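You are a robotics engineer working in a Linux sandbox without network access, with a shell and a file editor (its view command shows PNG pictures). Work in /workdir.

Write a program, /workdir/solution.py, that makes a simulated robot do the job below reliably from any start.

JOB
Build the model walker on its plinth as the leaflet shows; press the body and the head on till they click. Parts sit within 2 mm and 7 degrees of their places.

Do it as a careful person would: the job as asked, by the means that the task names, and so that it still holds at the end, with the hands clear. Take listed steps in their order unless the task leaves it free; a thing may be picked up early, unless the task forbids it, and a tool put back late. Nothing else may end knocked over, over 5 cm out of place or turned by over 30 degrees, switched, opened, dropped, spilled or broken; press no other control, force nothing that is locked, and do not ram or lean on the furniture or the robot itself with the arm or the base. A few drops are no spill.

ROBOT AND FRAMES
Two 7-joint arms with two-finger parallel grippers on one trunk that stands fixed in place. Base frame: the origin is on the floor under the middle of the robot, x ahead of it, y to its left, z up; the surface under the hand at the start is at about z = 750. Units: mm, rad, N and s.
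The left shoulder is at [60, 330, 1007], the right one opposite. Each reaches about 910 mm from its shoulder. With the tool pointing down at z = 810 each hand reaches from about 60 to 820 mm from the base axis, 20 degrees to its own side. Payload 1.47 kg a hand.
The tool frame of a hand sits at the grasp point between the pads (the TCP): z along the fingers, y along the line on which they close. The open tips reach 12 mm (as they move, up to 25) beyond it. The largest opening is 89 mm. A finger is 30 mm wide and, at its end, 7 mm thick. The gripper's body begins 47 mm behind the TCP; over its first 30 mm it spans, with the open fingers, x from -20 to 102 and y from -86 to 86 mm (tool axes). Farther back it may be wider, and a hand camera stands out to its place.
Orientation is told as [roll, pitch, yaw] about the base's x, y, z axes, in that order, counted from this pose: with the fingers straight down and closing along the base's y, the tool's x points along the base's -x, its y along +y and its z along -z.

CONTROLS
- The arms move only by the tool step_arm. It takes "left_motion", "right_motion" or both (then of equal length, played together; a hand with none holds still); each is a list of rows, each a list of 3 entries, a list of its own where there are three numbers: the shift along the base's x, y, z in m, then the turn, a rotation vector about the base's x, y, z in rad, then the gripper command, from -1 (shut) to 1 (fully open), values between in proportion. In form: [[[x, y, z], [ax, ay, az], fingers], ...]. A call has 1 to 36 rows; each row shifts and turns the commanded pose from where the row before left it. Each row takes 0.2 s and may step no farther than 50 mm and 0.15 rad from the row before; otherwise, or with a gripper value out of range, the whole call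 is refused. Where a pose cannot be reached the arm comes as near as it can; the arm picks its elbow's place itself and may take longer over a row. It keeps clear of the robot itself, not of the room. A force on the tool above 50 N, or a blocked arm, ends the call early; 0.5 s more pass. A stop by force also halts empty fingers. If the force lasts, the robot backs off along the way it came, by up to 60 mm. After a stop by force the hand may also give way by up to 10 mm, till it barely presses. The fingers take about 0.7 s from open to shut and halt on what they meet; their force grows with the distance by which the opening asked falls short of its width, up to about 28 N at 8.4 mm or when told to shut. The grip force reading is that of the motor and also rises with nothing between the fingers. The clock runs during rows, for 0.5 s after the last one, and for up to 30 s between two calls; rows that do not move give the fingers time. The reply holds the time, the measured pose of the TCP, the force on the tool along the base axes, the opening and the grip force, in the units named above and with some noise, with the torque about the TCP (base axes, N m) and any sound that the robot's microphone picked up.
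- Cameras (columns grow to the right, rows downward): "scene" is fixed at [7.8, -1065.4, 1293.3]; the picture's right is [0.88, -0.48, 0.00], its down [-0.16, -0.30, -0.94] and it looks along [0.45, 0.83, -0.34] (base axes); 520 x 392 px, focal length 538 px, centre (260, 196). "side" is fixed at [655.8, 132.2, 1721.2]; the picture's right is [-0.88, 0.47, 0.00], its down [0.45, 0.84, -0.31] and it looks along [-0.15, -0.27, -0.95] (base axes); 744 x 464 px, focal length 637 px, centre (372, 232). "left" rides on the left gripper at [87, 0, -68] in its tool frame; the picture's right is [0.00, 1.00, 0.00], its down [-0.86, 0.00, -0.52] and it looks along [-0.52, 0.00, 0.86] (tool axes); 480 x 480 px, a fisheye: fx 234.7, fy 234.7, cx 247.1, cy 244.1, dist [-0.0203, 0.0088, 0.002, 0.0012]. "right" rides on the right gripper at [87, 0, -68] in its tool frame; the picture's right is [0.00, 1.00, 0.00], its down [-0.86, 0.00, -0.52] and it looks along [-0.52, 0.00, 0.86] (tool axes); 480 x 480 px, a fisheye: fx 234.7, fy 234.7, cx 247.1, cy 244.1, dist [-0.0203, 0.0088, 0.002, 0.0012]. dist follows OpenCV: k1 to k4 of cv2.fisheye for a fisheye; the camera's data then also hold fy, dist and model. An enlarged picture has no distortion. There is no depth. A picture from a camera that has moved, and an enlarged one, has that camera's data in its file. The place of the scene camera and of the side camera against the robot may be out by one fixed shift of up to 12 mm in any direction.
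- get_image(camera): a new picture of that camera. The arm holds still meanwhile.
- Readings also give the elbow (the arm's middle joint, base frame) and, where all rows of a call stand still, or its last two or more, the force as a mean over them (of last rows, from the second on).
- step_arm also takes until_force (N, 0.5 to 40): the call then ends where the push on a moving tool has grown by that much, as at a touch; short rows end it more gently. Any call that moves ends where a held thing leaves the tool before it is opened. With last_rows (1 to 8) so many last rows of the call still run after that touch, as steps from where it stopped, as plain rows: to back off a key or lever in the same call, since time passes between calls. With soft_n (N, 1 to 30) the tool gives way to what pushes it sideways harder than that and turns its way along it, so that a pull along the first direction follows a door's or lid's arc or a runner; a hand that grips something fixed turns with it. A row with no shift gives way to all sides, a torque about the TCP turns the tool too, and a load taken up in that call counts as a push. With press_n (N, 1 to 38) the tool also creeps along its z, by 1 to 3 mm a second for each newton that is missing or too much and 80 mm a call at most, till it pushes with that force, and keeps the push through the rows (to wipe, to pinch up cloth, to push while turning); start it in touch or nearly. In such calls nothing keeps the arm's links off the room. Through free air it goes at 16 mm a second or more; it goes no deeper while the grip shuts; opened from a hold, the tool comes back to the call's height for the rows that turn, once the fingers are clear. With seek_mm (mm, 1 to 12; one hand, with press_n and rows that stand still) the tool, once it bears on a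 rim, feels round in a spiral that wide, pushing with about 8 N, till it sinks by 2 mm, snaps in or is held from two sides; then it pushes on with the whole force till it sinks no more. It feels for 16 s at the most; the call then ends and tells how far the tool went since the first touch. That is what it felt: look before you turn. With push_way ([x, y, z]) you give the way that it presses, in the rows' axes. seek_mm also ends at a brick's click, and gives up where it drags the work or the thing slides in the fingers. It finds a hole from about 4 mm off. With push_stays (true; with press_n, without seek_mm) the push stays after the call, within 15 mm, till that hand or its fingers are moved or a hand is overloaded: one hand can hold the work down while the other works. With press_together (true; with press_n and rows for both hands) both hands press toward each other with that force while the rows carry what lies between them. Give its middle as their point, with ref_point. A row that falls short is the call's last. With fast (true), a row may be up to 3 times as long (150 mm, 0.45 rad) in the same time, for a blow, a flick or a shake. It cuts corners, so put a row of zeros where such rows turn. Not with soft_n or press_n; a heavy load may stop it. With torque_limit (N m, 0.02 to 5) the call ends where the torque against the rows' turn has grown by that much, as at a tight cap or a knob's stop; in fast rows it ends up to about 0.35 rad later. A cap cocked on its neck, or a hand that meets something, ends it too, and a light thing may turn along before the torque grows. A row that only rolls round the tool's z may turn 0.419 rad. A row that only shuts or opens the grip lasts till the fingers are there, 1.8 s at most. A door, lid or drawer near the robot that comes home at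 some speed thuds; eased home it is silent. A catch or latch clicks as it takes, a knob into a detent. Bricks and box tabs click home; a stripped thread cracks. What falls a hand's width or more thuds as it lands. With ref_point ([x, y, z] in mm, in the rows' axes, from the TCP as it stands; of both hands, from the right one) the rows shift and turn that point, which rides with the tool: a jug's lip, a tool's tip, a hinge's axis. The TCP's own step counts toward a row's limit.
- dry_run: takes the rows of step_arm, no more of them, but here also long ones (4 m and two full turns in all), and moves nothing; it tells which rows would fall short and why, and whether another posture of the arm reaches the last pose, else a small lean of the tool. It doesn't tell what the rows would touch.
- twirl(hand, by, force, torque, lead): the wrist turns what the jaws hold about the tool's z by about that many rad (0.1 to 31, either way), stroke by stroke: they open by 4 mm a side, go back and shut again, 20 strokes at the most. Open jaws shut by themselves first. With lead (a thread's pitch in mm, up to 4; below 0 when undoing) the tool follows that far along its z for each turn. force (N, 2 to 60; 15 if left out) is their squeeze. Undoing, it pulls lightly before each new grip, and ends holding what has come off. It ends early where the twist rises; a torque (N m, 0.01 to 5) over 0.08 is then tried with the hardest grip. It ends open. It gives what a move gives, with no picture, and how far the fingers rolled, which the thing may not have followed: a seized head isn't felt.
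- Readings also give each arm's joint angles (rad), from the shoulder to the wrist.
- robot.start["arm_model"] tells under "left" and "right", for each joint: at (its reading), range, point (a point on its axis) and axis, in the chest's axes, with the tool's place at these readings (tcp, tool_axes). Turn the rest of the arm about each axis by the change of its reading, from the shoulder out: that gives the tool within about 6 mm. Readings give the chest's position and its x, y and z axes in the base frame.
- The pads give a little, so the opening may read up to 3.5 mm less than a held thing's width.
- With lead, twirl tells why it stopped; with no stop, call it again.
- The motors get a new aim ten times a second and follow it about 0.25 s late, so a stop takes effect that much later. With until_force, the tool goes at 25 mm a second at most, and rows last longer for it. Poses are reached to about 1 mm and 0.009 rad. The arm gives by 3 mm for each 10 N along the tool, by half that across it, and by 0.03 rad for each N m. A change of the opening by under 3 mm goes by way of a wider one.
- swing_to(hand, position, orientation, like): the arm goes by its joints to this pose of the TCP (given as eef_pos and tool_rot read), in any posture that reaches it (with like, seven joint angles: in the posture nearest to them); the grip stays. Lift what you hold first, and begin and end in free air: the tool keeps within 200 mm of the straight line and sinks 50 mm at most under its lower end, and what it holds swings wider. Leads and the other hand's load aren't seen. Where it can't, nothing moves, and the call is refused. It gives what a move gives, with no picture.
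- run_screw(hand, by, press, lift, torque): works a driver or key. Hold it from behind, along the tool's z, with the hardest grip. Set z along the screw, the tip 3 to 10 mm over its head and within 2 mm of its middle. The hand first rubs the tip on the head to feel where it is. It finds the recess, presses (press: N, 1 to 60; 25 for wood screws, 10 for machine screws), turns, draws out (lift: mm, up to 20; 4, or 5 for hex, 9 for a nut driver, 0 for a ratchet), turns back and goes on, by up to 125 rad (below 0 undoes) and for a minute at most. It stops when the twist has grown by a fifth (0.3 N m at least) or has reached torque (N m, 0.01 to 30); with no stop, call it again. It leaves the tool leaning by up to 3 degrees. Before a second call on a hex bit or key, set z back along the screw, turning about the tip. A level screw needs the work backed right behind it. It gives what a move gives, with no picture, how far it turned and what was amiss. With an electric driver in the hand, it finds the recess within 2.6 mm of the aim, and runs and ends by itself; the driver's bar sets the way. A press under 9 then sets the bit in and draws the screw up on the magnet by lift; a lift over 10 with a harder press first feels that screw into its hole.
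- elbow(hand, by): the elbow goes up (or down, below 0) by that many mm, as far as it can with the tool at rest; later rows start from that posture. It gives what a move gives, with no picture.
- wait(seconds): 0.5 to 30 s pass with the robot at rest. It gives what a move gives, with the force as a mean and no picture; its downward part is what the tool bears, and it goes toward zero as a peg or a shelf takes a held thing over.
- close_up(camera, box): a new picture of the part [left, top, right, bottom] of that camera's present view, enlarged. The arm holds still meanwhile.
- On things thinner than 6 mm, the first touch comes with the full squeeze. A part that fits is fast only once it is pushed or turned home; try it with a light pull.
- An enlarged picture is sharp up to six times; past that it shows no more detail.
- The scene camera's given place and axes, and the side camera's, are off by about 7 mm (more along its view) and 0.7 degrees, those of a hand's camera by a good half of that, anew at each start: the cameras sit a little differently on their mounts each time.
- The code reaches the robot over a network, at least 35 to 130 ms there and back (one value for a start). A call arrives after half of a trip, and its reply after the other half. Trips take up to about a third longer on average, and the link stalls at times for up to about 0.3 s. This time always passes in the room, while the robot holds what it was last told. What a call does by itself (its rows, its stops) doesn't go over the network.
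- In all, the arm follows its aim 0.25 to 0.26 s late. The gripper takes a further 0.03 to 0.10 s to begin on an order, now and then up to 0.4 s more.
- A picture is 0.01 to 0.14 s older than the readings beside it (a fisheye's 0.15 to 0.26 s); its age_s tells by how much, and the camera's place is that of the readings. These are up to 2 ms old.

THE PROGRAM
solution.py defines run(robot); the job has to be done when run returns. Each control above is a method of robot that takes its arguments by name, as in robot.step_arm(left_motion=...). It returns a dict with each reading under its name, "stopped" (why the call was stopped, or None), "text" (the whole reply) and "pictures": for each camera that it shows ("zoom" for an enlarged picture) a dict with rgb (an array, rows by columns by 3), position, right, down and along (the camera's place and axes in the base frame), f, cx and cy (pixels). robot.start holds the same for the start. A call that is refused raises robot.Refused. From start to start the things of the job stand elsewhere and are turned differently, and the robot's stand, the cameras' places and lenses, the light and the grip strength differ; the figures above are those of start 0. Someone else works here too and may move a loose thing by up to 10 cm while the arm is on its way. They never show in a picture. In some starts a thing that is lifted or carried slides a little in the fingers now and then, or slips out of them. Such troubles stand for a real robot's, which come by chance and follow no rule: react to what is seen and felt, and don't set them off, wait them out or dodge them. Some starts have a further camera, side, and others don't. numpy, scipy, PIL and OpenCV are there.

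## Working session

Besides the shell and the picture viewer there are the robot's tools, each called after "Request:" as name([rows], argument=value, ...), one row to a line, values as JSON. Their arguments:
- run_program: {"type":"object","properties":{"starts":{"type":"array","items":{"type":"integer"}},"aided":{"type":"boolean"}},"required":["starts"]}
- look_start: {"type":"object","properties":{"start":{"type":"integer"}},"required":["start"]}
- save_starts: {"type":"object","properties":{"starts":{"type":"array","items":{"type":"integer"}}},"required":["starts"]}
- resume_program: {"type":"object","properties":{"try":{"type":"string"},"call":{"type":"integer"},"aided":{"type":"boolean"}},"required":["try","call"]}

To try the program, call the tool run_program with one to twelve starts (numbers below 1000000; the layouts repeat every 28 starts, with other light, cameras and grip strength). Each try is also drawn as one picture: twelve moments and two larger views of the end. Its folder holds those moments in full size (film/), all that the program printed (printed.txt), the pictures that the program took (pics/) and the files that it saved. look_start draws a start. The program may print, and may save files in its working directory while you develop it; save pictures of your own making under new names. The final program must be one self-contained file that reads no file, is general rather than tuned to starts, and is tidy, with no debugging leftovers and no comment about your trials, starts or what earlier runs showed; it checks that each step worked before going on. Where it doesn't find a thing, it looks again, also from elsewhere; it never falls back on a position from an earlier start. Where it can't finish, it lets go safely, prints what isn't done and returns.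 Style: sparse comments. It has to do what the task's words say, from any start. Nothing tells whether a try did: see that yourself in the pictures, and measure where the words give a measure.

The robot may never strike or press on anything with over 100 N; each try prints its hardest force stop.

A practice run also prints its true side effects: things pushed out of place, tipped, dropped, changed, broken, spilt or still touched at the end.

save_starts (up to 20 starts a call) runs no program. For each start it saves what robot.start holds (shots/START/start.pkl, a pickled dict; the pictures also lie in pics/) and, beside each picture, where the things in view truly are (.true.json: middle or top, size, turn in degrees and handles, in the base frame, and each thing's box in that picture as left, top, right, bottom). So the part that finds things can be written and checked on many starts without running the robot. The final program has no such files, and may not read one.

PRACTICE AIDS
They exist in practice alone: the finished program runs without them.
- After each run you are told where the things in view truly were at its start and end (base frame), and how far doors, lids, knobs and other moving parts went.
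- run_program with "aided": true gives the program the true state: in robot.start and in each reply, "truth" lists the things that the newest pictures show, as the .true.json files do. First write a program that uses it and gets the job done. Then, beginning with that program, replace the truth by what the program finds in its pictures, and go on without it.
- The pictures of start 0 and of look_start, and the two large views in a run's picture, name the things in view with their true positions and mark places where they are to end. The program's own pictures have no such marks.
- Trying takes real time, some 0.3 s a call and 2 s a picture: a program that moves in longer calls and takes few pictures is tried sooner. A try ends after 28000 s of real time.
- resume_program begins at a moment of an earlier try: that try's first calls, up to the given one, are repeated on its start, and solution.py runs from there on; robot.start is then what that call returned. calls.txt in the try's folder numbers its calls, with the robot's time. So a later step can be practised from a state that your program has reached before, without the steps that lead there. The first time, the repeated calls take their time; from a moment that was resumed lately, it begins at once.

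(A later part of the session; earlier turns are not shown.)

```bash
cd /workdir; wc -l src/*.py; ls runs | tail -8
```

```text
  183 src/a_geom.py
   80 src/b_parts.py
  169 src/c_arm.py
   97 src/d_eyes.py
  105 src/e_colour.py
  159 src/f_fit.py
  157 src/g_find.py
  152 src/h_room.py
  187 src/i_plan.py
  119 src/j_hand.py
  236 src/k_survey.py
  377 src/l_build.py
 2021 total
018_start35
019_start29
019_start30
019_start34
019_start35
020_start35
021_start29
021_start30
```

```bash
cd /workdir; cat src/l_build.py
```

```text
# ---------------------------------------------------------------- building

CLICK = 20          # N
ENTRY = 4           # the gap before a joint at which a part is lined up
PATIENCE = 10       # troubles in a row, without progress, before giving up


class Builder(Scout):
    def __init__(self, robot):
        super().__init__(robot)
        self.clicked, self.reseated = set(), collections.Counter()

    def resight(self, hand, thing):
        """Measures a thing from where the hand stands; tells whether it was where it was thought to be."""
        room, before = self.room, thing.pose
        views = [hand.eye.look(thing.centre, 2.2 * thing.shape.radius + 20)]
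        seen = track(thing, views, room.besides(thing), (2, .04))
        if not confirmed(seen):
            views.insert(0, self.look_afresh(thing.centre, 2.2 * thing.shape.radius + 50, views, [hand], room.besides(thing)))
            seen = recognise([thing.kind], thing.centre, views, room.besides(thing), room.likelihood)
            if not sure(seen):
                if thing in room.loose:
                    room.remove(thing)
                raise Trouble(f'the {thing.kind} is not where it was')
        thing.pose = seen.pose
        far, turn = gap(before, thing.pose, thing.shape.centre)
        if far > 10:
            thing.failed = []
        return len(views) == 1 and far < 5 and turn < .12

    def grasp(self, hand, thing, hold):
        """Closes the hand on a thing if a close look bears the plan out."""
        thing.failed.append(hold)
        if self.use(hand).opening > hold.width + PLAY + 3:
            hand.grip(hold.width + PLAY)
        hand.travel(backed(thing.pose @ hold.tool, HOVER))
        hand.grip(hold.width + PLAY)
        if not self.resight(hand, thing):
            return False
        tool = thing.pose @ hold.tool
        if self.room.clearance(tool, hand_boxes(hold.width + PLAY, hold.width), thing) < 1:
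            return False
        hand.move(backed(tool, 36), speed=60)
        hand.probe(tool, 25)
        if gap(hand.pose, tool)[0] < 3:
            hand.grip(0)
            if abs(hand.opening - hold.width) < 4.5:
                hand.load, hand.hold, thing.failed = thing, hold, []
                self.room.remove(thing)
                return True
            hand.grip(hold.width + PLAY)
        hand.move(backed(tool, HOVER), speed=60)
        raise Trouble(f'the fingers did not close on the {thing.kind} as planned')

    def lift(self, hand):
        hand.step(LIFT[-1], speed=50)
        hand.check_load()

    def release(self, hand, k=None):
        """Lets go of a part, which is loose unless it is the plinth or has a step's number."""
        hand.check_load()
        thing, hand.load = hand.load, None
        if k or thing.kind == 'plinth':
            self.room.model[k or 0] = thing
        else:
            self.room.loose.append(thing)
        hand.grip(min(WIDEST, hand.opening + PLAY))
        end = backed(hand.pose, HOVER)
        hand.move(backed(hand.pose, 36), speed=30, rest=0)
        hand.move(end, speed=60, rest=2)

    def sight_load(self, hand):
        """Measures how a part sits in the fingers."""
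        hand.check_load()
        thing, others = hand.load, self.room.besides()
        views = [hand.eye.look(thing.centre, 2.2 * thing.shape.radius + 10)]
        seen = track(thing, views, others, (3, .1))
        if not confirmed(seen):
            seen = recognise([thing.kind], thing.centre, views, others,
                             lambda shape, T: np.interp(gap(T, thing.pose)[1], (.6, 2), (1, .7)))
            if not seen or not (credible(seen) or confirmed(seen)):
                raise Trouble(f'the {thing.kind} is not seen in the fingers')
        thing.pose, hand.hold = seen.pose, hand.hold._replace(tool=inv(seen.pose) @ hand.pose)

    def check_room(self, hand, goal):
        """It is trouble if the hand, as it now holds its load, could not leave it at a pose."""
        tool, width = goal @ hand.hold.tool, round(hand.opening)
        if self.room.clearance(tool, hand_boxes(width + PLAY, width)) < 0 or hand.solve(tool, spare=.05) is None:
            raise Trouble(f'the {hand.load.kind} has shifted in the fingers')

    def set_down(self, hand, goal):
        thing = hand.load
        hand.travel(shifted(goal, LIFT[-1]) @ hand.hold.tool)
        self.sight_load(hand)
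        self.check_room(hand, goal)
        tool = goal @ hand.hold.tool
        hand.probe(shifted(tool, Z * 10), 25)
        hand.probe(shifted(tool, -Z * 6), 10)
        hand.check_load()
        if thing.pose[2, 3] > goal[2, 3] + 6:
            self.lift(hand)
            raise Trouble(f'something is in the way of the {thing.kind}')
        self.release(hand)
        self.resight(hand, thing)

    def put_away(self, hand):
        """Sets down whatever is held, at a free place."""
        thing = hand.load
        try:
            self.sight_load(hand)
        except Trouble:
            hand.check_load()
        places = free_places(self.room, self.hands, thing, thing.centre, 70)
        hand.rng.shuffle(places)
        site = next((site for site, _ in set_downs(self.room, thing, places) if best_hold([hand], (site,), [[hand.hold]])), None)
        if site:
            hand.travel(shifted(site.pose, LIFT[-1]) @ hand.hold.tool)
        elif places:
            hand.travel(shifted(hand.pose, places[0] + Z * (thing.shape.radius + 50) - thing.centre))
        hand.probe(shifted(hand.pose, Z * (self.room.table - thing.centre[2])), 20)
        self.release(hand)

    def shift(self, thing, plan):
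        if self.grasp(plan.hand, thing, plan.hold):
            self.lift(plan.hand)
            self.set_down(plan.hand, plan.goal)

    def stand_plinth(self):
        for _ in range(3):
            plan = plan_plinth(self.room, self.hands, self.room.model[0])
            if not plan:
                return
            self.shift(self.room.model[0], plan)

    def clear_away(self, things):
        """Moves the first of some things that can be moved to a free place; tells whether there was one."""
        for thing in things:
            plan = plan_aside(self.room, self.hands, thing, free_places(self.room, self.hands, thing, thing.centre, 90))
            if plan:
                self.shift(thing, plan)
                return True
        return False

    def way_in(self, k):
        """Where a part is on its way to its place, counted from there: half in, lined up, waiting, and above the model."""
        step, model = STEPS[k], self.room.model
        lined = -(step.travel + ENTRY) * step.way
        waiting = lined + step.aside + Z * 3 * (step.way[2] < 0)
        above = waiting + Z * max(10, SHAPES[stage(model)].high[2] + 20 - step.place[2] - waiting[2])
        return [model[0].pose[:3, :3] @ offset for offset in (lined / 2, lined, waiting, above)]

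    def bring(self, k):
        """Takes the part for a step in such a hold that it can go to its place; returns the hand."""
        room, kind = self.room, STEPS[k].kind
        for _ in range(10):
            strays = [t for t in room.loose if (np.abs(apply(inv(room.model[0].pose), t.centre)[:2]) < (60, 44)).all()]
            if self.clear_away([t for t in strays if t.kind != kind]):
                continue
            parts = [t for t in strays if t.kind == kind] or [t for t in room.loose if t.kind == kind]
            if not parts:
                raise Trouble(f'the {kind} is not to be seen')
            sites = [Site(room, t, self.place_of(k), self.way_in(k), steepest=.6, weight=1.6) for t in parts]
            options = [(plan, site.thing) for site in sites if (plan := plan_move(room, self.hands, site.thing, site))]
            if not options:
                near = {t: min(np.linalg.norm(t.centre - part.centre) for part in parts) for t in room.loose if t not in parts}
                if not self.clear_away([t for t in sorted(near, key=near.get) if near[t] < 110]):
                    raise Trouble(f'there is no way to take the {kind}')
                continue
            plan, thing = min(options, key=lambda option: option[0].cost)
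            if not plan.final:
                self.shift(thing, plan)
            elif self.grasp(plan.hand, thing, plan.hold):
                self.lift(plan.hand)
                return plan.hand
        raise Trouble(f'no good hold on the {kind} was had')

    def sight_parents(self, hand, k):
        """Measures the parts that are to carry a part; where they are hidden, the model as a whole."""
        room, held = self.room, [hand.load] * bool(hand.load)
        parents = [room.model[p] for p in STEPS[k].parents]
        views = [hand.eye.look(np.mean([t.centre for t in parents], axis=0), 2.2 * parents[0].shape.radius + 20)]
        found = [track(thing, views, room.besides(thing) + held, (2, .02)) for thing in parents]
        if all(confirmed(seen) and seen.area > 500 for seen in found):
            for thing, seen in zip(parents, found):
                thing.pose = seen.pose
            return
        whole = Thing(stage(room.model), room.model[0].pose)
        seen = track(whole, [hand.eye.look(*self.extent())], room.loose + held, (2, .01))
        if not confirmed(seen):
            raise Trouble('the model is not where it was')
        for number, thing in room.model.items():
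            thing.pose = seen.pose @ pose(STEPS[number].place)

    def shortfall(self, k, thing):
        place = self.place_of(k)
        return offset(thing.pose, place, thing.shape)[:3] @ place[:3, :3] @ STEPS[k].way

    def seated(self, k):
        """Whether a part is home. One that comes from above is either right down or well short of it."""
        step, thing = STEPS[k], self.room.model[k]
        far, turn = gap(thing.pose, self.place_of(k), thing.shape.centre)
        return (self.shortfall(k, thing) < (2.5 if step.way[2] else 1.2) and far < 3.5 and turn < .11
                and (k in self.clicked or not step.clicks))

    def push_home(self, hand, k):
        """Pushes the held part along its way in; tells whether it went in."""
        step, place = STEPS[k], self.place_of(k)
        way = place[:3, :3] @ step.way

        def left():
            hand.check_load()
            return (place @ hand.hold.tool - hand.pose)[:3, 3] @ way

        def clicked():
            return any(word in sound for sound in self.link.heard for word in ('snap', 'click'))

        if not step.way[2]:
            # Drawn back a little, an arm leaves the model upright, which would else spring back and throw it out.
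            hand.probe(shifted(hand.pose, way * (left() + 1)), 6, 3.5)
            hand.step(way * min(0, left() - 2), speed=4, rest=2)
            self.sight_load(hand)
            self.sight_parents(hand, k)
            return self.shortfall(k, hand.load) < 4.5
        self.link.heard.clear()
        hand.probe(shifted(hand.pose, way * (left() + 2)), 8)
        if step.clicks and left() < 5:
            for force in (CLICK, 1.5 * CLICK):
                if not clicked():
                    hand.step(way * (left() + force / 2.5), speed=6, until_force=force)
            if clicked() or self.reseated[k] > 1 and left() < 1:
                self.clicked.add(k)
        return k in self.clicked if step.clicks else left() < 2.5

    def aim(self, hand, k, offset):
        """Brings the held part to an offset from its place, by sight."""
        self.sight_load(hand)
        self.sight_parents(hand, k)
        self.check_room(hand, self.place_of(k))
        hand.settle(shifted(self.place_of(k), offset) @ hand.hold.tool)

    def withdraw(self, hand, k):
        """Takes the held part back out of its joint and up, clear of the model."""
        _, lined, _, above = self.way_in(k)
        hand.check_load()
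        out = max(0, (self.place_of(k)[:3, 3] + lined - hand.load.pose[:3, 3]) @ unit(lined))
        hand.step(unit(lined) * out, speed=15, rest=2)
        hand.check_load()
        return (self.place_of(k)[:3, 3] + above - hand.load.pose[:3, 3]) * Z

    def insert(self, hand, k, offsets):
        """Lines the held part up by way of some offsets, pushes it home, lets go and checks it."""
        thing, lined = hand.load, self.way_in(k)[1]
        across = (self.place_of(k)[:3, :3] @ arc(Z, STEPS[k].way)).T[:2]
        try:
            for miss in (0 * X, *across, *-across, None):
                for offset in offsets:
                    self.aim(hand, k, offset)
                if self.push_home(hand, k):
                    break
                if miss is None:
                    raise Trouble(f'the {thing.kind} does not go in')
                self.withdraw(hand, k)
                offsets = [lined + miss]
        except Trouble:
            if hand.load:
                hand.step(self.withdraw(hand, k), speed=40)
            raise
        self.release(hand, k)
        self.check_seat(hand, k)

    def check_seat(self, hand, k):
        thing = self.room.model[k]
        self.sight_parents(hand, k)
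        seen = track(thing, [hand.eye.look(thing.centre, 2.2 * thing.shape.radius + 20)], self.room.besides(thing))
        if not confirmed(seen):
            raise Trouble(f'the {thing.kind} is not seen on the model')
        thing.pose = seen.pose

    def attach(self, k):
        hand = self.bring(k)
        self.clicked.discard(k)
        _, lined, waiting, above = self.way_in(k)
        hand.travel(shifted(self.place_of(k), above) @ hand.hold.tool)
        self.insert(hand, k, [waiting, lined])
        if not STEPS[k].way[2]:
            self.nudge(k)

    def nudge(self, k):
        """Pushes an arm's shoulder home with the side of the fingers and eases off slowly."""
        thing, step = self.room.model[k], STEPS[k]
        way = self.place_of(k)[:3, :3] @ step.way
        turns = [rot(X * lean) @ rot(Z * yaw) @ DOWN for lean in (0, -.3, .3, -.55, .55) for yaw in (0, math.pi)]
        ways = [[Hold(pose(-24 * step.way + 35 * Z - tip_reach(6) * R[:, 2], R), 6, 0)] for R in turns]
        found = best_hold(self.hands, [Site(self.room, thing, self.place_of(k), [-14 * way])], ways)
        if not found:
            return
        _, hand, hold = found
        self.use(hand).travel(backed(shifted(self.place_of(k) @ hold.tool, -14 * way), HOVER))
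        self.sight_parents(hand, k)
        tool = self.place_of(k) @ hold.tool
        hand.grip(hold.width)
        hand.probe(shifted(tool, -14 * way), 25)
        if gap(hand.pose, shifted(tool, -14 * way))[0] < 4:
            hand.settle(shifted(tool, -(max(0, self.shortfall(k, thing)) + 3) * way))
            hand.probe(shifted(tool, 2 * way), 4, 4)
            hand.move(shifted(tool, -3 * way), speed=3)
            hand.move(shifted(tool, -14 * way), speed=20)
        hand.move(backed(hand.pose, HOVER), speed=60)
        hand.grip(40)
        thing.pose = self.place_of(k)
        self.check_seat(hand, k)

    def reseat(self, k):
        """Takes hold of a part that is on the model but not home, and pushes it in."""
        self.reseated[k] += 1
        thing = self.room.model[k]
        if not STEPS[k].way[2] and self.reseated[k] != 3:
            return self.nudge(k)
        sites = [Site(self.room, thing, T, self.way_in(k)[:2], steepest=.8, weight=1.6) for T in (thing.pose, self.place_of(k))]
        found = best_hold(self.hands, sites, holds(thing.kind))
        if found and self.grasp(found[1], thing, found[2]):
            self.insert(found[1], k, [])

    def unfinished(self):
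        """The numbers of the steps whose parts are not on the model, or not home."""
        model = self.room.model
        bearing = {p for k in model for p in STEPS[k].parents}
        return [k for k in range(1, len(STEPS)) if k not in model or k not in bearing and not self.seated(k)]

    def next_step(self):
        return next((k for k in self.unfinished() if k not in self.room.model or self.reseated[k] < 4), None)

    def free_hands(self):
        for hand in self.hands:
            if hand.load:
                self.put_away(hand)

    def carry_on(self):
        """Takes stock, then goes on with the leaflet's steps until a last look finds them all done."""
        self.free_hands()
        if not self.room.things:
            self.learn_cameras()
        self.survey()
        if len(self.room.model) == 1:
            self.stand_plinth()
        while True:
            if not self.next_step():
                self.inspect()
            k = self.next_step()
            if not k:
                return
            if k in self.room.model:
                self.reseat(k)
            else:
                self.attach(k)

    def work(self):
        best, troubles = 0, 0
        while troubles < PATIENCE:
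            try:
                self.carry_on()
                break
            except Exception as trouble:
                print(f'Taking stock, as {trouble}.')
                troubles = 0 if len(self.room.model) > best else troubles + 1
                best = max(best, len(self.room.model))
        for tidy in (self.free_hands, self.free_hands, lambda: self.use(None)):
            with contextlib.suppress(Trouble):
                tidy()
        left = [STEPS[k].kind for k in self.unfinished()]
        print(f'Not done: {", ".join(left)}.' if left else 'The walker is built.')


def run(robot):
    Builder(robot).work()
```

```bash
cd /workdir; cat src/a_geom.py src/b_parts.py src/c_arm.py
```

```text
"""Builds the model walker on its plinth. Units: mm, rad, N. Poses are 4x4 matrices."""
import collections
import contextlib
import functools
import itertools
import math

import cv2
import numpy as np
from scipy.ndimage import map_coordinates
from scipy.spatial import ConvexHull, cKDTree
from scipy.spatial.transform import Rotation

# ---------------------------------------------------------------- geometry

X, Y, Z = np.eye(3)


def unit(v):
    v = np.asarray(v, float)
    return v / np.maximum(np.linalg.norm(v, axis=-1, keepdims=True), 1e-12)


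def rot(v):
    return cv2.Rodrigues(np.asarray(v, float))[0]


def rotvec(R):
    return Rotation.from_matrix(R[:3, :3]).as_rotvec()


def pose(p=(0, 0, 0), R=np.eye(3)):
    T = np.eye(4)
    T[:3, :3], T[:3, 3] = R, p
    return T


def inv(T):
    return pose(-T[:3, :3].T @ T[:3, 3], T[:3, :3].T)


def apply(T, points):
    return np.asarray(points) @ T[:3, :3].T + T[:3, 3]


def shifted(T, d):
    return pose(T[:3, 3] + d, T[:3, :3])


def turned(T, w, about):
    R = rot(w)
    return pose(about + R @ (T[:3, 3] - about), R @ T[:3, :3])


def gap(A, B, point=(0, 0, 0)):
    """Distance (at a point of the body) and angle between two poses."""
    cos = (np.trace(A[:3, :3].T @ B[:3, :3]) - 1) / 2
    return np.linalg.norm(apply(A, point) - apply(B, point)), math.acos(min(1, max(-1, cos)))


def angle(a, b):
    return math.acos(min(1, max(-1, float(unit(a) @ unit(b)))))


def tilt(T):
    return angle(T[:3, 2], Z)


def heading(T):
    return math.atan2(T[1, 0] - T[0, 1], T[0, 0] + T[1, 1])


def wrap(a):
    return (a + math.pi) % (2 * math.pi) - math.pi


def arc(a, b):
    """The shortest rotation that takes direction a to b."""
    axis = np.cross(a, b)
    if np.linalg.norm(axis) < 1e-6:
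        axis = np.cross(a, X if abs(unit(a)[0]) < .9 else Y)
    return rot(unit(axis) * angle(a, b))


def sphere(n):
    k = np.arange(n) + .5
    z, a = 1 - 2 * k / n, k * math.pi * (3 - 5 ** .5)
    return np.c_[np.sqrt(1 - z * z) * np.cos(a), np.sqrt(1 - z * z) * np.sin(a), z]


def box(x, y, z, r=0):
    """Corners of a box given by its three ranges (a number: symmetric), rounded by r."""
    spans = np.array([(-s, s) if np.isscalar(s) else s for s in (x, y, z)], float)
    if not r:
        return np.array(list(itertools.product(*spans)))
    octant = unit([d for d in itertools.product(range(3), repeat=3) if sum(d) == 2])
    middle, half = spans.mean(1), np.abs(np.diff(spans)[:, 0]) / 2 - r
    return np.vstack([middle + np.array(s) * (half + r * octant)
                      for s in itertools.product((-1, 1), repeat=3)])


def disc(axis, centre, radius, n=16):
    a = np.arange(n) * 2 * math.pi / n
    return np.roll(np.c_[0 * a, np.cos(a), np.sin(a)], axis, 1) * radius * 1.01 + centre


def rod(axis, centre, radius, span):
    return np.vstack([disc(axis, np.add(centre, np.eye(3)[axis] * s), radius) for s in span])


def peg(x, y, z0, z1, chamfer, inset):
    return np.vstack([box(x, y, (z0, z1 - chamfer)), box(x - inset, y - inset, (z1, z1))])


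YELLOW, TEAL, RED, GREY, CLAY, WHITE, WOOD, PLAIN, STEEL = range(9)


class Shape:
    """A union of coloured convex solids, each given by its corner points."""

    def __init__(self, solids, step=1.5):
        self.colours, self.step = np.array([c for c, _ in solids] + [-1]), step
        self.solids = [np.asarray(v, float) for _, v in solids]
        self.corners = np.vstack(self.solids)
        self.low, self.high = self.corners.min(0), self.corners.max(0)
        self.centre = (self.low + self.high) / 2
        self.radius = np.linalg.norm(self.corners - self.centre, axis=1).max()
        self.hull = self.corners[ConvexHull(self.corners).vertices]
        self.planes, self.facets, edges = [], [], []
        for k, verts in enumerate(self.solids):
            hull = ConvexHull(verts)
            eq = hull.equations
            self.planes.append(eq[np.unique(eq.round(4), axis=0, return_index=True)[1]])
            self.facets += [(verts[tri], e[:3]) for tri, e in zip(hull.simplices, eq)]
            for i, (tri, around) in enumerate(zip(hull.simplices, hull.neighbors)):
                for m, j in enumerate(around):
                    if j > i and eq[i, :3] @ eq[j, :3] < .9999:
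                        a, b = verts[np.delete(tri, m)]
                        length = np.linalg.norm(b - a)
                        n = int(length / step + .5)
                        edges += [np.r_[a + (b - a) * (s + .5) / n, (b - a) / length, eq[i, :3], eq[j, :3], k]
                                  for s in range(n)]
        self.edges = np.array(edges)
        limit = np.array([.87 if len(v) <= 20 else .62 for v in self.solids])[self.edges[:, 12].astype(int)]
        self.sharp = (self.edges[:, 6:9] * self.edges[:, 9:12]).sum(1) < limit
        self.balls = np.array([np.r_[v.mean(0), np.linalg.norm(v - v.mean(0), axis=1).max()]
                               for v in self.solids])

    def cloud(self):
        return np.vstack([self.edges[::2, :3], self.surface(2.5 * self.step)])

    def mass_centre(self):
        return np.average(self.balls[:, :3], 0, [ConvexHull(v).volume for v in self.solids])

    def cast(self, origin, rays):
        """For unit rays from one origin: how far off the first solid is, and its number (-1: none)."""
        depth, first = np.full(len(rays), np.inf), np.full(len(rays), -1)
        to = self.balls[:, :3] - origin
        near = (to ** 2).sum(1) - (rays @ to.T) ** 2 < self.balls[:, 3] ** 2
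        for k in np.flatnonzero(near.any(0)):
            i = np.flatnonzero(near[:, k])
            normals, offsets = self.planes[k][:, :3], self.planes[k][:, 3]
            slope = normals @ rays[i].T + 1e-12
            t = -(normals @ origin + offsets)[:, None] / slope
            enter = np.where(slope < 0, t, 0).max(0)
            hit = (enter < np.where(slope > 0, t, np.inf).min(0)) & (enter < depth[i])
            depth[i[hit]], first[i[hit]] = enter[hit], k
        return depth, first

    def distance(self, points):
        """About how far points are from the shape; below zero inside."""
        return np.min([(p[:, :3] @ points.T + p[:, 3:]).max(0) for p in self.planes], axis=0)

    def surface(self, step):
        """Points spread over the outer surface."""
        rng = np.random.default_rng(0)
        corners, normals = (np.array(v) for v in zip(*self.facets))
        area = np.linalg.norm(np.cross(corners[:, 1] - corners[:, 0], corners[:, 2] - corners[:, 0]), axis=1) / 2
        i = np.searchsorted(np.cumsum(area), np.arange(step ** 2 / 2, area.sum() - 1e-6, step ** 2))
        points = np.einsum('nk,nkd->nd', rng.dirichlet((1, 1, 1), len(i)), corners[i])
        return points[self.distance(points + .05 * normals[i]) > 0]


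# ---------------------------------------------------------------- the parts
# Each part's origin is the middle of its underside; its front faces -y.

def socket(x, y, at=(0, 0, 0)):
    return PLAIN, box(x, y, (-.05, 1)) + at


def arm_solids(side):
    return [(TEAL, box(9, 12, (28.6, 50.6), 1.7)),
            (GREY, box(5.7, 5.8, (14, 30))),
            (YELLOW, box(9, (-20.1, 11), (0, 15.4), 1.4)),
            (GREY, peg(4, 4, 8.5, 20.1, 2, 1.5)[:, ::-1] * (side, 1, 1) + (0, 0, 39.6)),
            (PLAIN, box((-side * 9.3, -side * 8), 10.1, (40.7, 46.6)))]


SHAPES = dict(
    plinth=Shape([(GREY, box(58, 42, (0, 18), 1)),
                  (CLAY, box(55, 39, (17, 18.1))),
                  *[(GREY, peg(5, 8, 17.5, 28.1, 2, 1.5) + (x, 0, 0)) for x in (-15, 15)],
                  (TEAL, box((36, 52), (14, 30), (17, 32.2), .9)),
                  (RED, box((-52, -38), (18, 32), (17, 28.2), .9)),
                  (PLAIN, box(28, (-42.3, -41), (4.1, 14.5)))], 2.5),
    leg=Shape([(YELLOW, box(11.5, (-14, 16), (0, 13.8))),
               (GREY, np.vstack([box(11.5, (-14, -14), (0, 13.5)), box(11.5, (-26.2, -26.2), (0, 4))])),
               (YELLOW, box(8.5, (-10, 9), (13, 36.1), 1.3)),
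               (TEAL, box(5.4, (-10.7, -9), (18.3, 33.9))),
               (GREY, rod(0, (0, -1.1, 39), 6.45, (-10, 10))),
               (GREY, box(7, 8.1, (42.2, 58.3), .9)),
               (GREY, peg(4.5, 4.5, 58, 67.4, 2, 1.5)),
               socket(5.2, 8.2)]),
    hip=Shape([(GREY, box(24.5, 13, (0, 17.9))),
               (GREY, rod(2, (0, 0, 0), 12.1, (17.5, 21.05))),
               (GREY, peg(6, 6, 20.5, 31.1, 2, 1.5)),
               (RED, np.vstack([box(8, (-17, -12.5), (10, 17)), box(3.7, (-17, -12.5), (.1, .1))])),
               socket(4.7, 4.7, (-15, 0, 0)), socket(4.7, 4.7, (15, 0, 0))]),
    body=Shape([(YELLOW, box(25, 17, (0, 42))),
                (GREY, rod(2, (0, -1, 0), 9, (41.5, 44.2))),
                (GREY, peg(4.5, 4.5, 44, 52.3, 2, 1.5) + (0, -1, 0)),
                (TEAL, np.vstack([box(23.1, (-17, -17), (10, 41.2)), box(18.1, (-24.1, -24.1), (18, 35.2))])),
                (GREY, np.vstack([box(7, (20.8, 23.8), (8, 31.2)), box(5, (21.6, 23), (34.2, 34.2))])),
                (GREY, box(1.8, (16.5, 21.3), (8, 34.2))),
                (PLAIN, box(25.05, (-5.2, 3.2), (26.3, 34.7))),
                (PLAIN, box(22, (-17.3, -16), (2.5, 8.1))),
                socket(6.1, 6.1, (0, -1, 0))]),
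    engine=Shape([(RED, box(17, 10.5, (0, 34.1))),
                  *[(GREY, rod(2, (x, 2.5, 0), r, span)) for x in (-9, 9)
                    for r, span in ((3.9, (33.5, 44.7)), (4.76, (44.7, 47.2)))],
                  (PLAIN, box(3.3, (-10.55, -7.7), (-.05, 28.5))),
                  (PLAIN, box(7.35, (-7.7, -4.1), (-.05, 1))),
                  *[(GREY, box(12, (9.5, 10.9), (z - 1.3, z + 1.3))) for z in (8.3, 13.3, 18.3, 23.3)]]),
    claw=Shape(arm_solids(1) + [
        (GREY, np.vstack([box((3 * s, 9 * s), (-19.5, -29.2), (1.3, 13.4)),
                          box((3 * s, 3.1 * s), (-37.2, -37.2), (1.3, 13.4))])) for s in (-1, 1)]),
    drill=Shape(arm_solids(-1) + [
        (STEEL, np.vstack([disc(1, (0, -20.1, 7.4), 8.1), disc(1, (0, -40.3, 7.4), .4)]))]),
    head=Shape([(YELLOW, box(11.9, 11.4, (0, 16.2))),
                (YELLOW, np.vstack([box(12.1, 11.6, (16.2, 16.2)), box(8, 8, (21.3, 21.3))])),
                (GREY, box(9.9, (-12.2, -10), (7.4, 13.6))),
                (TEAL, box(8.45, (-12.8, -10), (8.9, 12.4))),
                socket(4.6, 4.6, (0, -.5, 0))], 1),
    board=Shape([(WHITE, box(240, 130, (0, 9)))], 8),
    leaflet=Shape([(WHITE, np.vstack([box(210, (0, 2), (0, 0)), box(210, (134, 136), (265, 265))]))], 8),
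    stand=Shape([(WHITE, np.vstack([box(212, (-5, 193), (0, 0)), box(212, (129, 140), (267, 267))]))], 5))

# The leaflet's steps: a part's place on the plinth, its way in and how long that is, where it
# waits before it lines up, and the numbers of the parts that carry it (the plinth is 0).
Step = collections.namedtuple('Step', 'kind place way travel aside parents clicks')
STEPS = [Step('plinth', (0, 0, 0), -Z, 0, 0, (), False),
         Step('leg', (-15, 0, 18), -Z, 10, 0, (0,), False),
         Step('leg', (15, 0, 18), -Z, 10, 2 * X, (0,), False),
         Step('hip', (0, 0, 76.3), -Z, 9, 0, (1, 2), False),
         Step('body', (0, 1, 97.35), -Z, 10, 0, (3,), True),
         Step('engine', (0, 29.2, 103.35), -Z, 28, 3 * Y, (4,), False),
         Step('claw', (-34, 0, 88.25), X, 11, -2 * X, (4,), False),
         Step('drill', (34, 0, 88.25), -X, 11, 2 * X, (4,), False),
         Step('head', (0, .5, 141.55), -Z, 8, 0, (4,), True)]

PARTS = dict.fromkeys(step.kind for step in STEPS[1:])


# ---------------------------------------------------------------- arms

DOWN = np.diag([-1., 1., -1.])
WIDEST = 89
TOUCH = 5           # N
STRETCH = 636       # the longest usable span from shoulder to wrist


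class Trouble(Exception):
    """A step did not work; it is tried afresh."""


class NoWay(Trouble):
    """An arm cannot get to a pose."""


def tip_reach(width):
    """How far the finger tips stand beyond the TCP at an opening."""
    return math.sqrt(55 ** 2 - (width / 2 - 9.5) ** 2) - 30.5


@functools.lru_cache(256)
def hand_boxes(width, squeeze=None):
    """Boxes (low and high corners, tool frame) round a gripper that closes from width to squeeze."""
    inner, outer = (squeeze or width) / 2, width / 2
    front, back = max(tip_reach(2 * inner), tip_reach(width)), tip_reach(width)
    finger = [[(-15.5, inner, back - 40), (15.5, outer + 7.5, front)],
              [(-8, inner + 7, back - 45), (8, outer + 13.5, front - 9)],
              [(-16, inner, back - 62), (16, outer + 28, front - 40)],
              [(-16, 0, back - 90), (16, outer + 42, front - 62)]]
    body = [[(-24, -52, -77), (24, 52, -47)], [(-42, -57, -190), (42, 57, -75)],
            [(-56, -21, -123), (-28, 21, -80)], [(30, -15, -143), (93, 15, -82)],
            [(67, -20, -108), (113, 20, -57)], [(-65, -65, -310), (65, 65, -190)]]
    return np.sort(np.concatenate([finger, np.multiply(finger, (1, -1, 1)), body]), axis=1)


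def box_corners(boxes):
    return boxes[:, box((0, 1), (0, 1), (0, 1)).astype(int), range(3)].reshape(-1, 3)


def box_distances(boxes, points):
    """For each box, about how near the nearest of the points is."""
    return np.max([np.maximum(boxes[:, :1, k] - points[:, k], points[:, k] - boxes[:, 1:, k])
                   for k in range(3)], axis=0).min(1)


class Link:
    """The line to the robot; keeps the latest readings and what was heard."""

    def __init__(self, robot):
        self.robot, self.reading, self.heard = robot, robot.start, []

    def call(self, control, **args):
        try:
            reply = getattr(self.robot, control)(**args)
        except self.robot.Refused as refusal:
            raise NoWay(f'{control} was refused: {refusal}') from None
        if 'left_eef_pos' in reply:
            self.reading = reply
        if reply.get('heard'):
            self.heard.append(str(reply['heard']))
        return reply


class Arm:
    def __init__(self, link, name):
        self.link, self.name = link, name
        start = link.robot.start
        model = start['arm_model'][name]
        chest = pose(start['chest position'], np.array(start['chest axes']).T)
        self.axes, self.points = np.array(model['axis']) @ chest[:3, :3].T, apply(chest, model['point'])
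        self.zero, self.limits = np.array(model['at']), np.array(model['range'])
        self.tool = chest @ pose(model['tcp'], np.array(model['tool_axes']).T)
        self.shoulder = self.points[0]
        self.side = np.sign(self.shoulder[1])
        self.fingers = 1.

    def read(self, what):
        return np.array(self.link.reading[f'{self.name}_{what}'])

    @property
    def pose(self):
        return pose(self.read('eef_pos'), Rotation.from_euler('xyz', self.read('tool_rot')).as_matrix() @ DOWN)

    @property
    def opening(self):
        return float(np.clip(self.read('opening'), 0, WIDEST))

    def forward(self, joints):
        """The tool's pose at these joint angles, with each joint's axis and place."""
        R, p, axes, points = np.eye(3), np.zeros(3), [], []
        for axis, point, turn in zip(self.axes, self.points, joints - self.zero):
            axes.append(R @ axis)
            points.append(R @ point + p)
            R = R @ rot(axis * turn)
            p = points[-1] - R @ point
        return pose(p, R) @ self.tool, np.array(axes), np.array(points)

    def solve(self, T, seed=None, spare=.2):
        """Joint angles, elbow up, that bring the tool to T; None where it is out of reach."""
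        flange = apply(T, (0, 0, -247)) - self.shoulder
        if not 200 < np.linalg.norm(flange) < STRETCH + 76 or (flange + self.shoulder)[1] * self.side < -220:
            return None
        if seed is None:
            q = np.array([math.atan2(flange[1], flange[0]) * self.axes[0, 2], .2, 0, 1.5, 0, 1.3, 0])
            now, axes, _ = self.forward(q)
            q[6] = rotvec(arc(T[:3, 2], now[:3, 2]) @ T[:3, :3] @ now[:3, :3].T) @ axes[6]
        else:
            q = np.array(seed)
        free = [0, 1, 3, 4, 5, 6]
        for _ in range(25):
            now, axes, points = self.forward(q)
            miss = np.r_[(T[:3, 3] - now[:3, 3]) / 300, rotvec(T[:3, :3] @ now[:3, :3].T)]
            if np.abs(miss).max() < 1e-3:
                break
            J = np.c_[np.cross(axes, now[:3, 3] - points) / 300, axes][free]
            step = np.linalg.solve(J @ J.T + 1e-3 * np.eye(6), J @ miss)
            q[free] += step / max(1, np.abs(step).max() / .5)
        else:
            return None
        if seed is None:
            q[6] = wrap(q[6])
        inside = (q > self.limits[:, 0] + spare).all() and (q < self.limits[:, 1] - spare).all()
        easy = np.linalg.norm(points[4] - self.shoulder) < STRETCH and q[0] < 1.15 and q[3] < 2.7 and abs(q[4]) < 2.2
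        return q if inside and easy else None

    def swing(self, joints, splits=2):
        """Goes to these joint angles; in halves, if the robot finds no way at once."""
        T = self.forward(joints)[0]
        try:
            reply = self.link.call('swing_to', hand=self.name, position=T[:3, 3].tolist(), like=joints.tolist(),
                                   orientation=Rotation.from_matrix(T[:3, :3] @ DOWN).as_euler('xyz').tolist())
        except NoWay:
            if not splits:
                raise
            self.swing((self.read('joint angles') + joints) / 2, splits - 1)
            self.swing(joints, splits - 1)
        else:
            if reply['stopped']:
                raise Trouble(f'the swing was stopped: {reply["stopped"]}')

    def step(self, shift, turn=np.zeros(3), speed=100, rest=1, **feel):
        """Shifts and turns the tool evenly; tells whether it was stopped on the way."""
        n = int(max(1, np.ceil(np.linalg.norm(shift) / (speed / 5)), np.ceil(np.linalg.norm(turn) / .1)))
        rows = [[(np.asarray(shift) / n / 1000).tolist(), (turn / n).tolist(), self.fingers]] * n
        rows += [[[0, 0, 0], [0, 0, 0], self.fingers]] * rest
        for i in range(0, len(rows), 36):
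            if self.link.call('step_arm', **{f'{self.name}_motion': rows[i:i + 36]}, **feel)['stopped']:
                return True
        return False

    def move(self, T, **how):
        now = self.pose
        return self.step(T[:3, 3] - now[:3, 3], rotvec(T[:3, :3] @ now[:3, :3].T), **how)

    def probe(self, T, speed, force=TOUCH):
        """Goes towards a pose until the same touch is felt twice."""
        for _ in range(5):
            before = self.pose
            if not self.move(T, speed=speed, until_force=force) or gap(before, self.pose)[0] < 1.5:
                return

    def grip(self, width):
        fingers = float(np.clip(2 * width / WIDEST - 1, -1, 1))
        if fingers != self.fingers:
            self.fingers = fingers
            self.step(np.zeros(3), rest=0)
```

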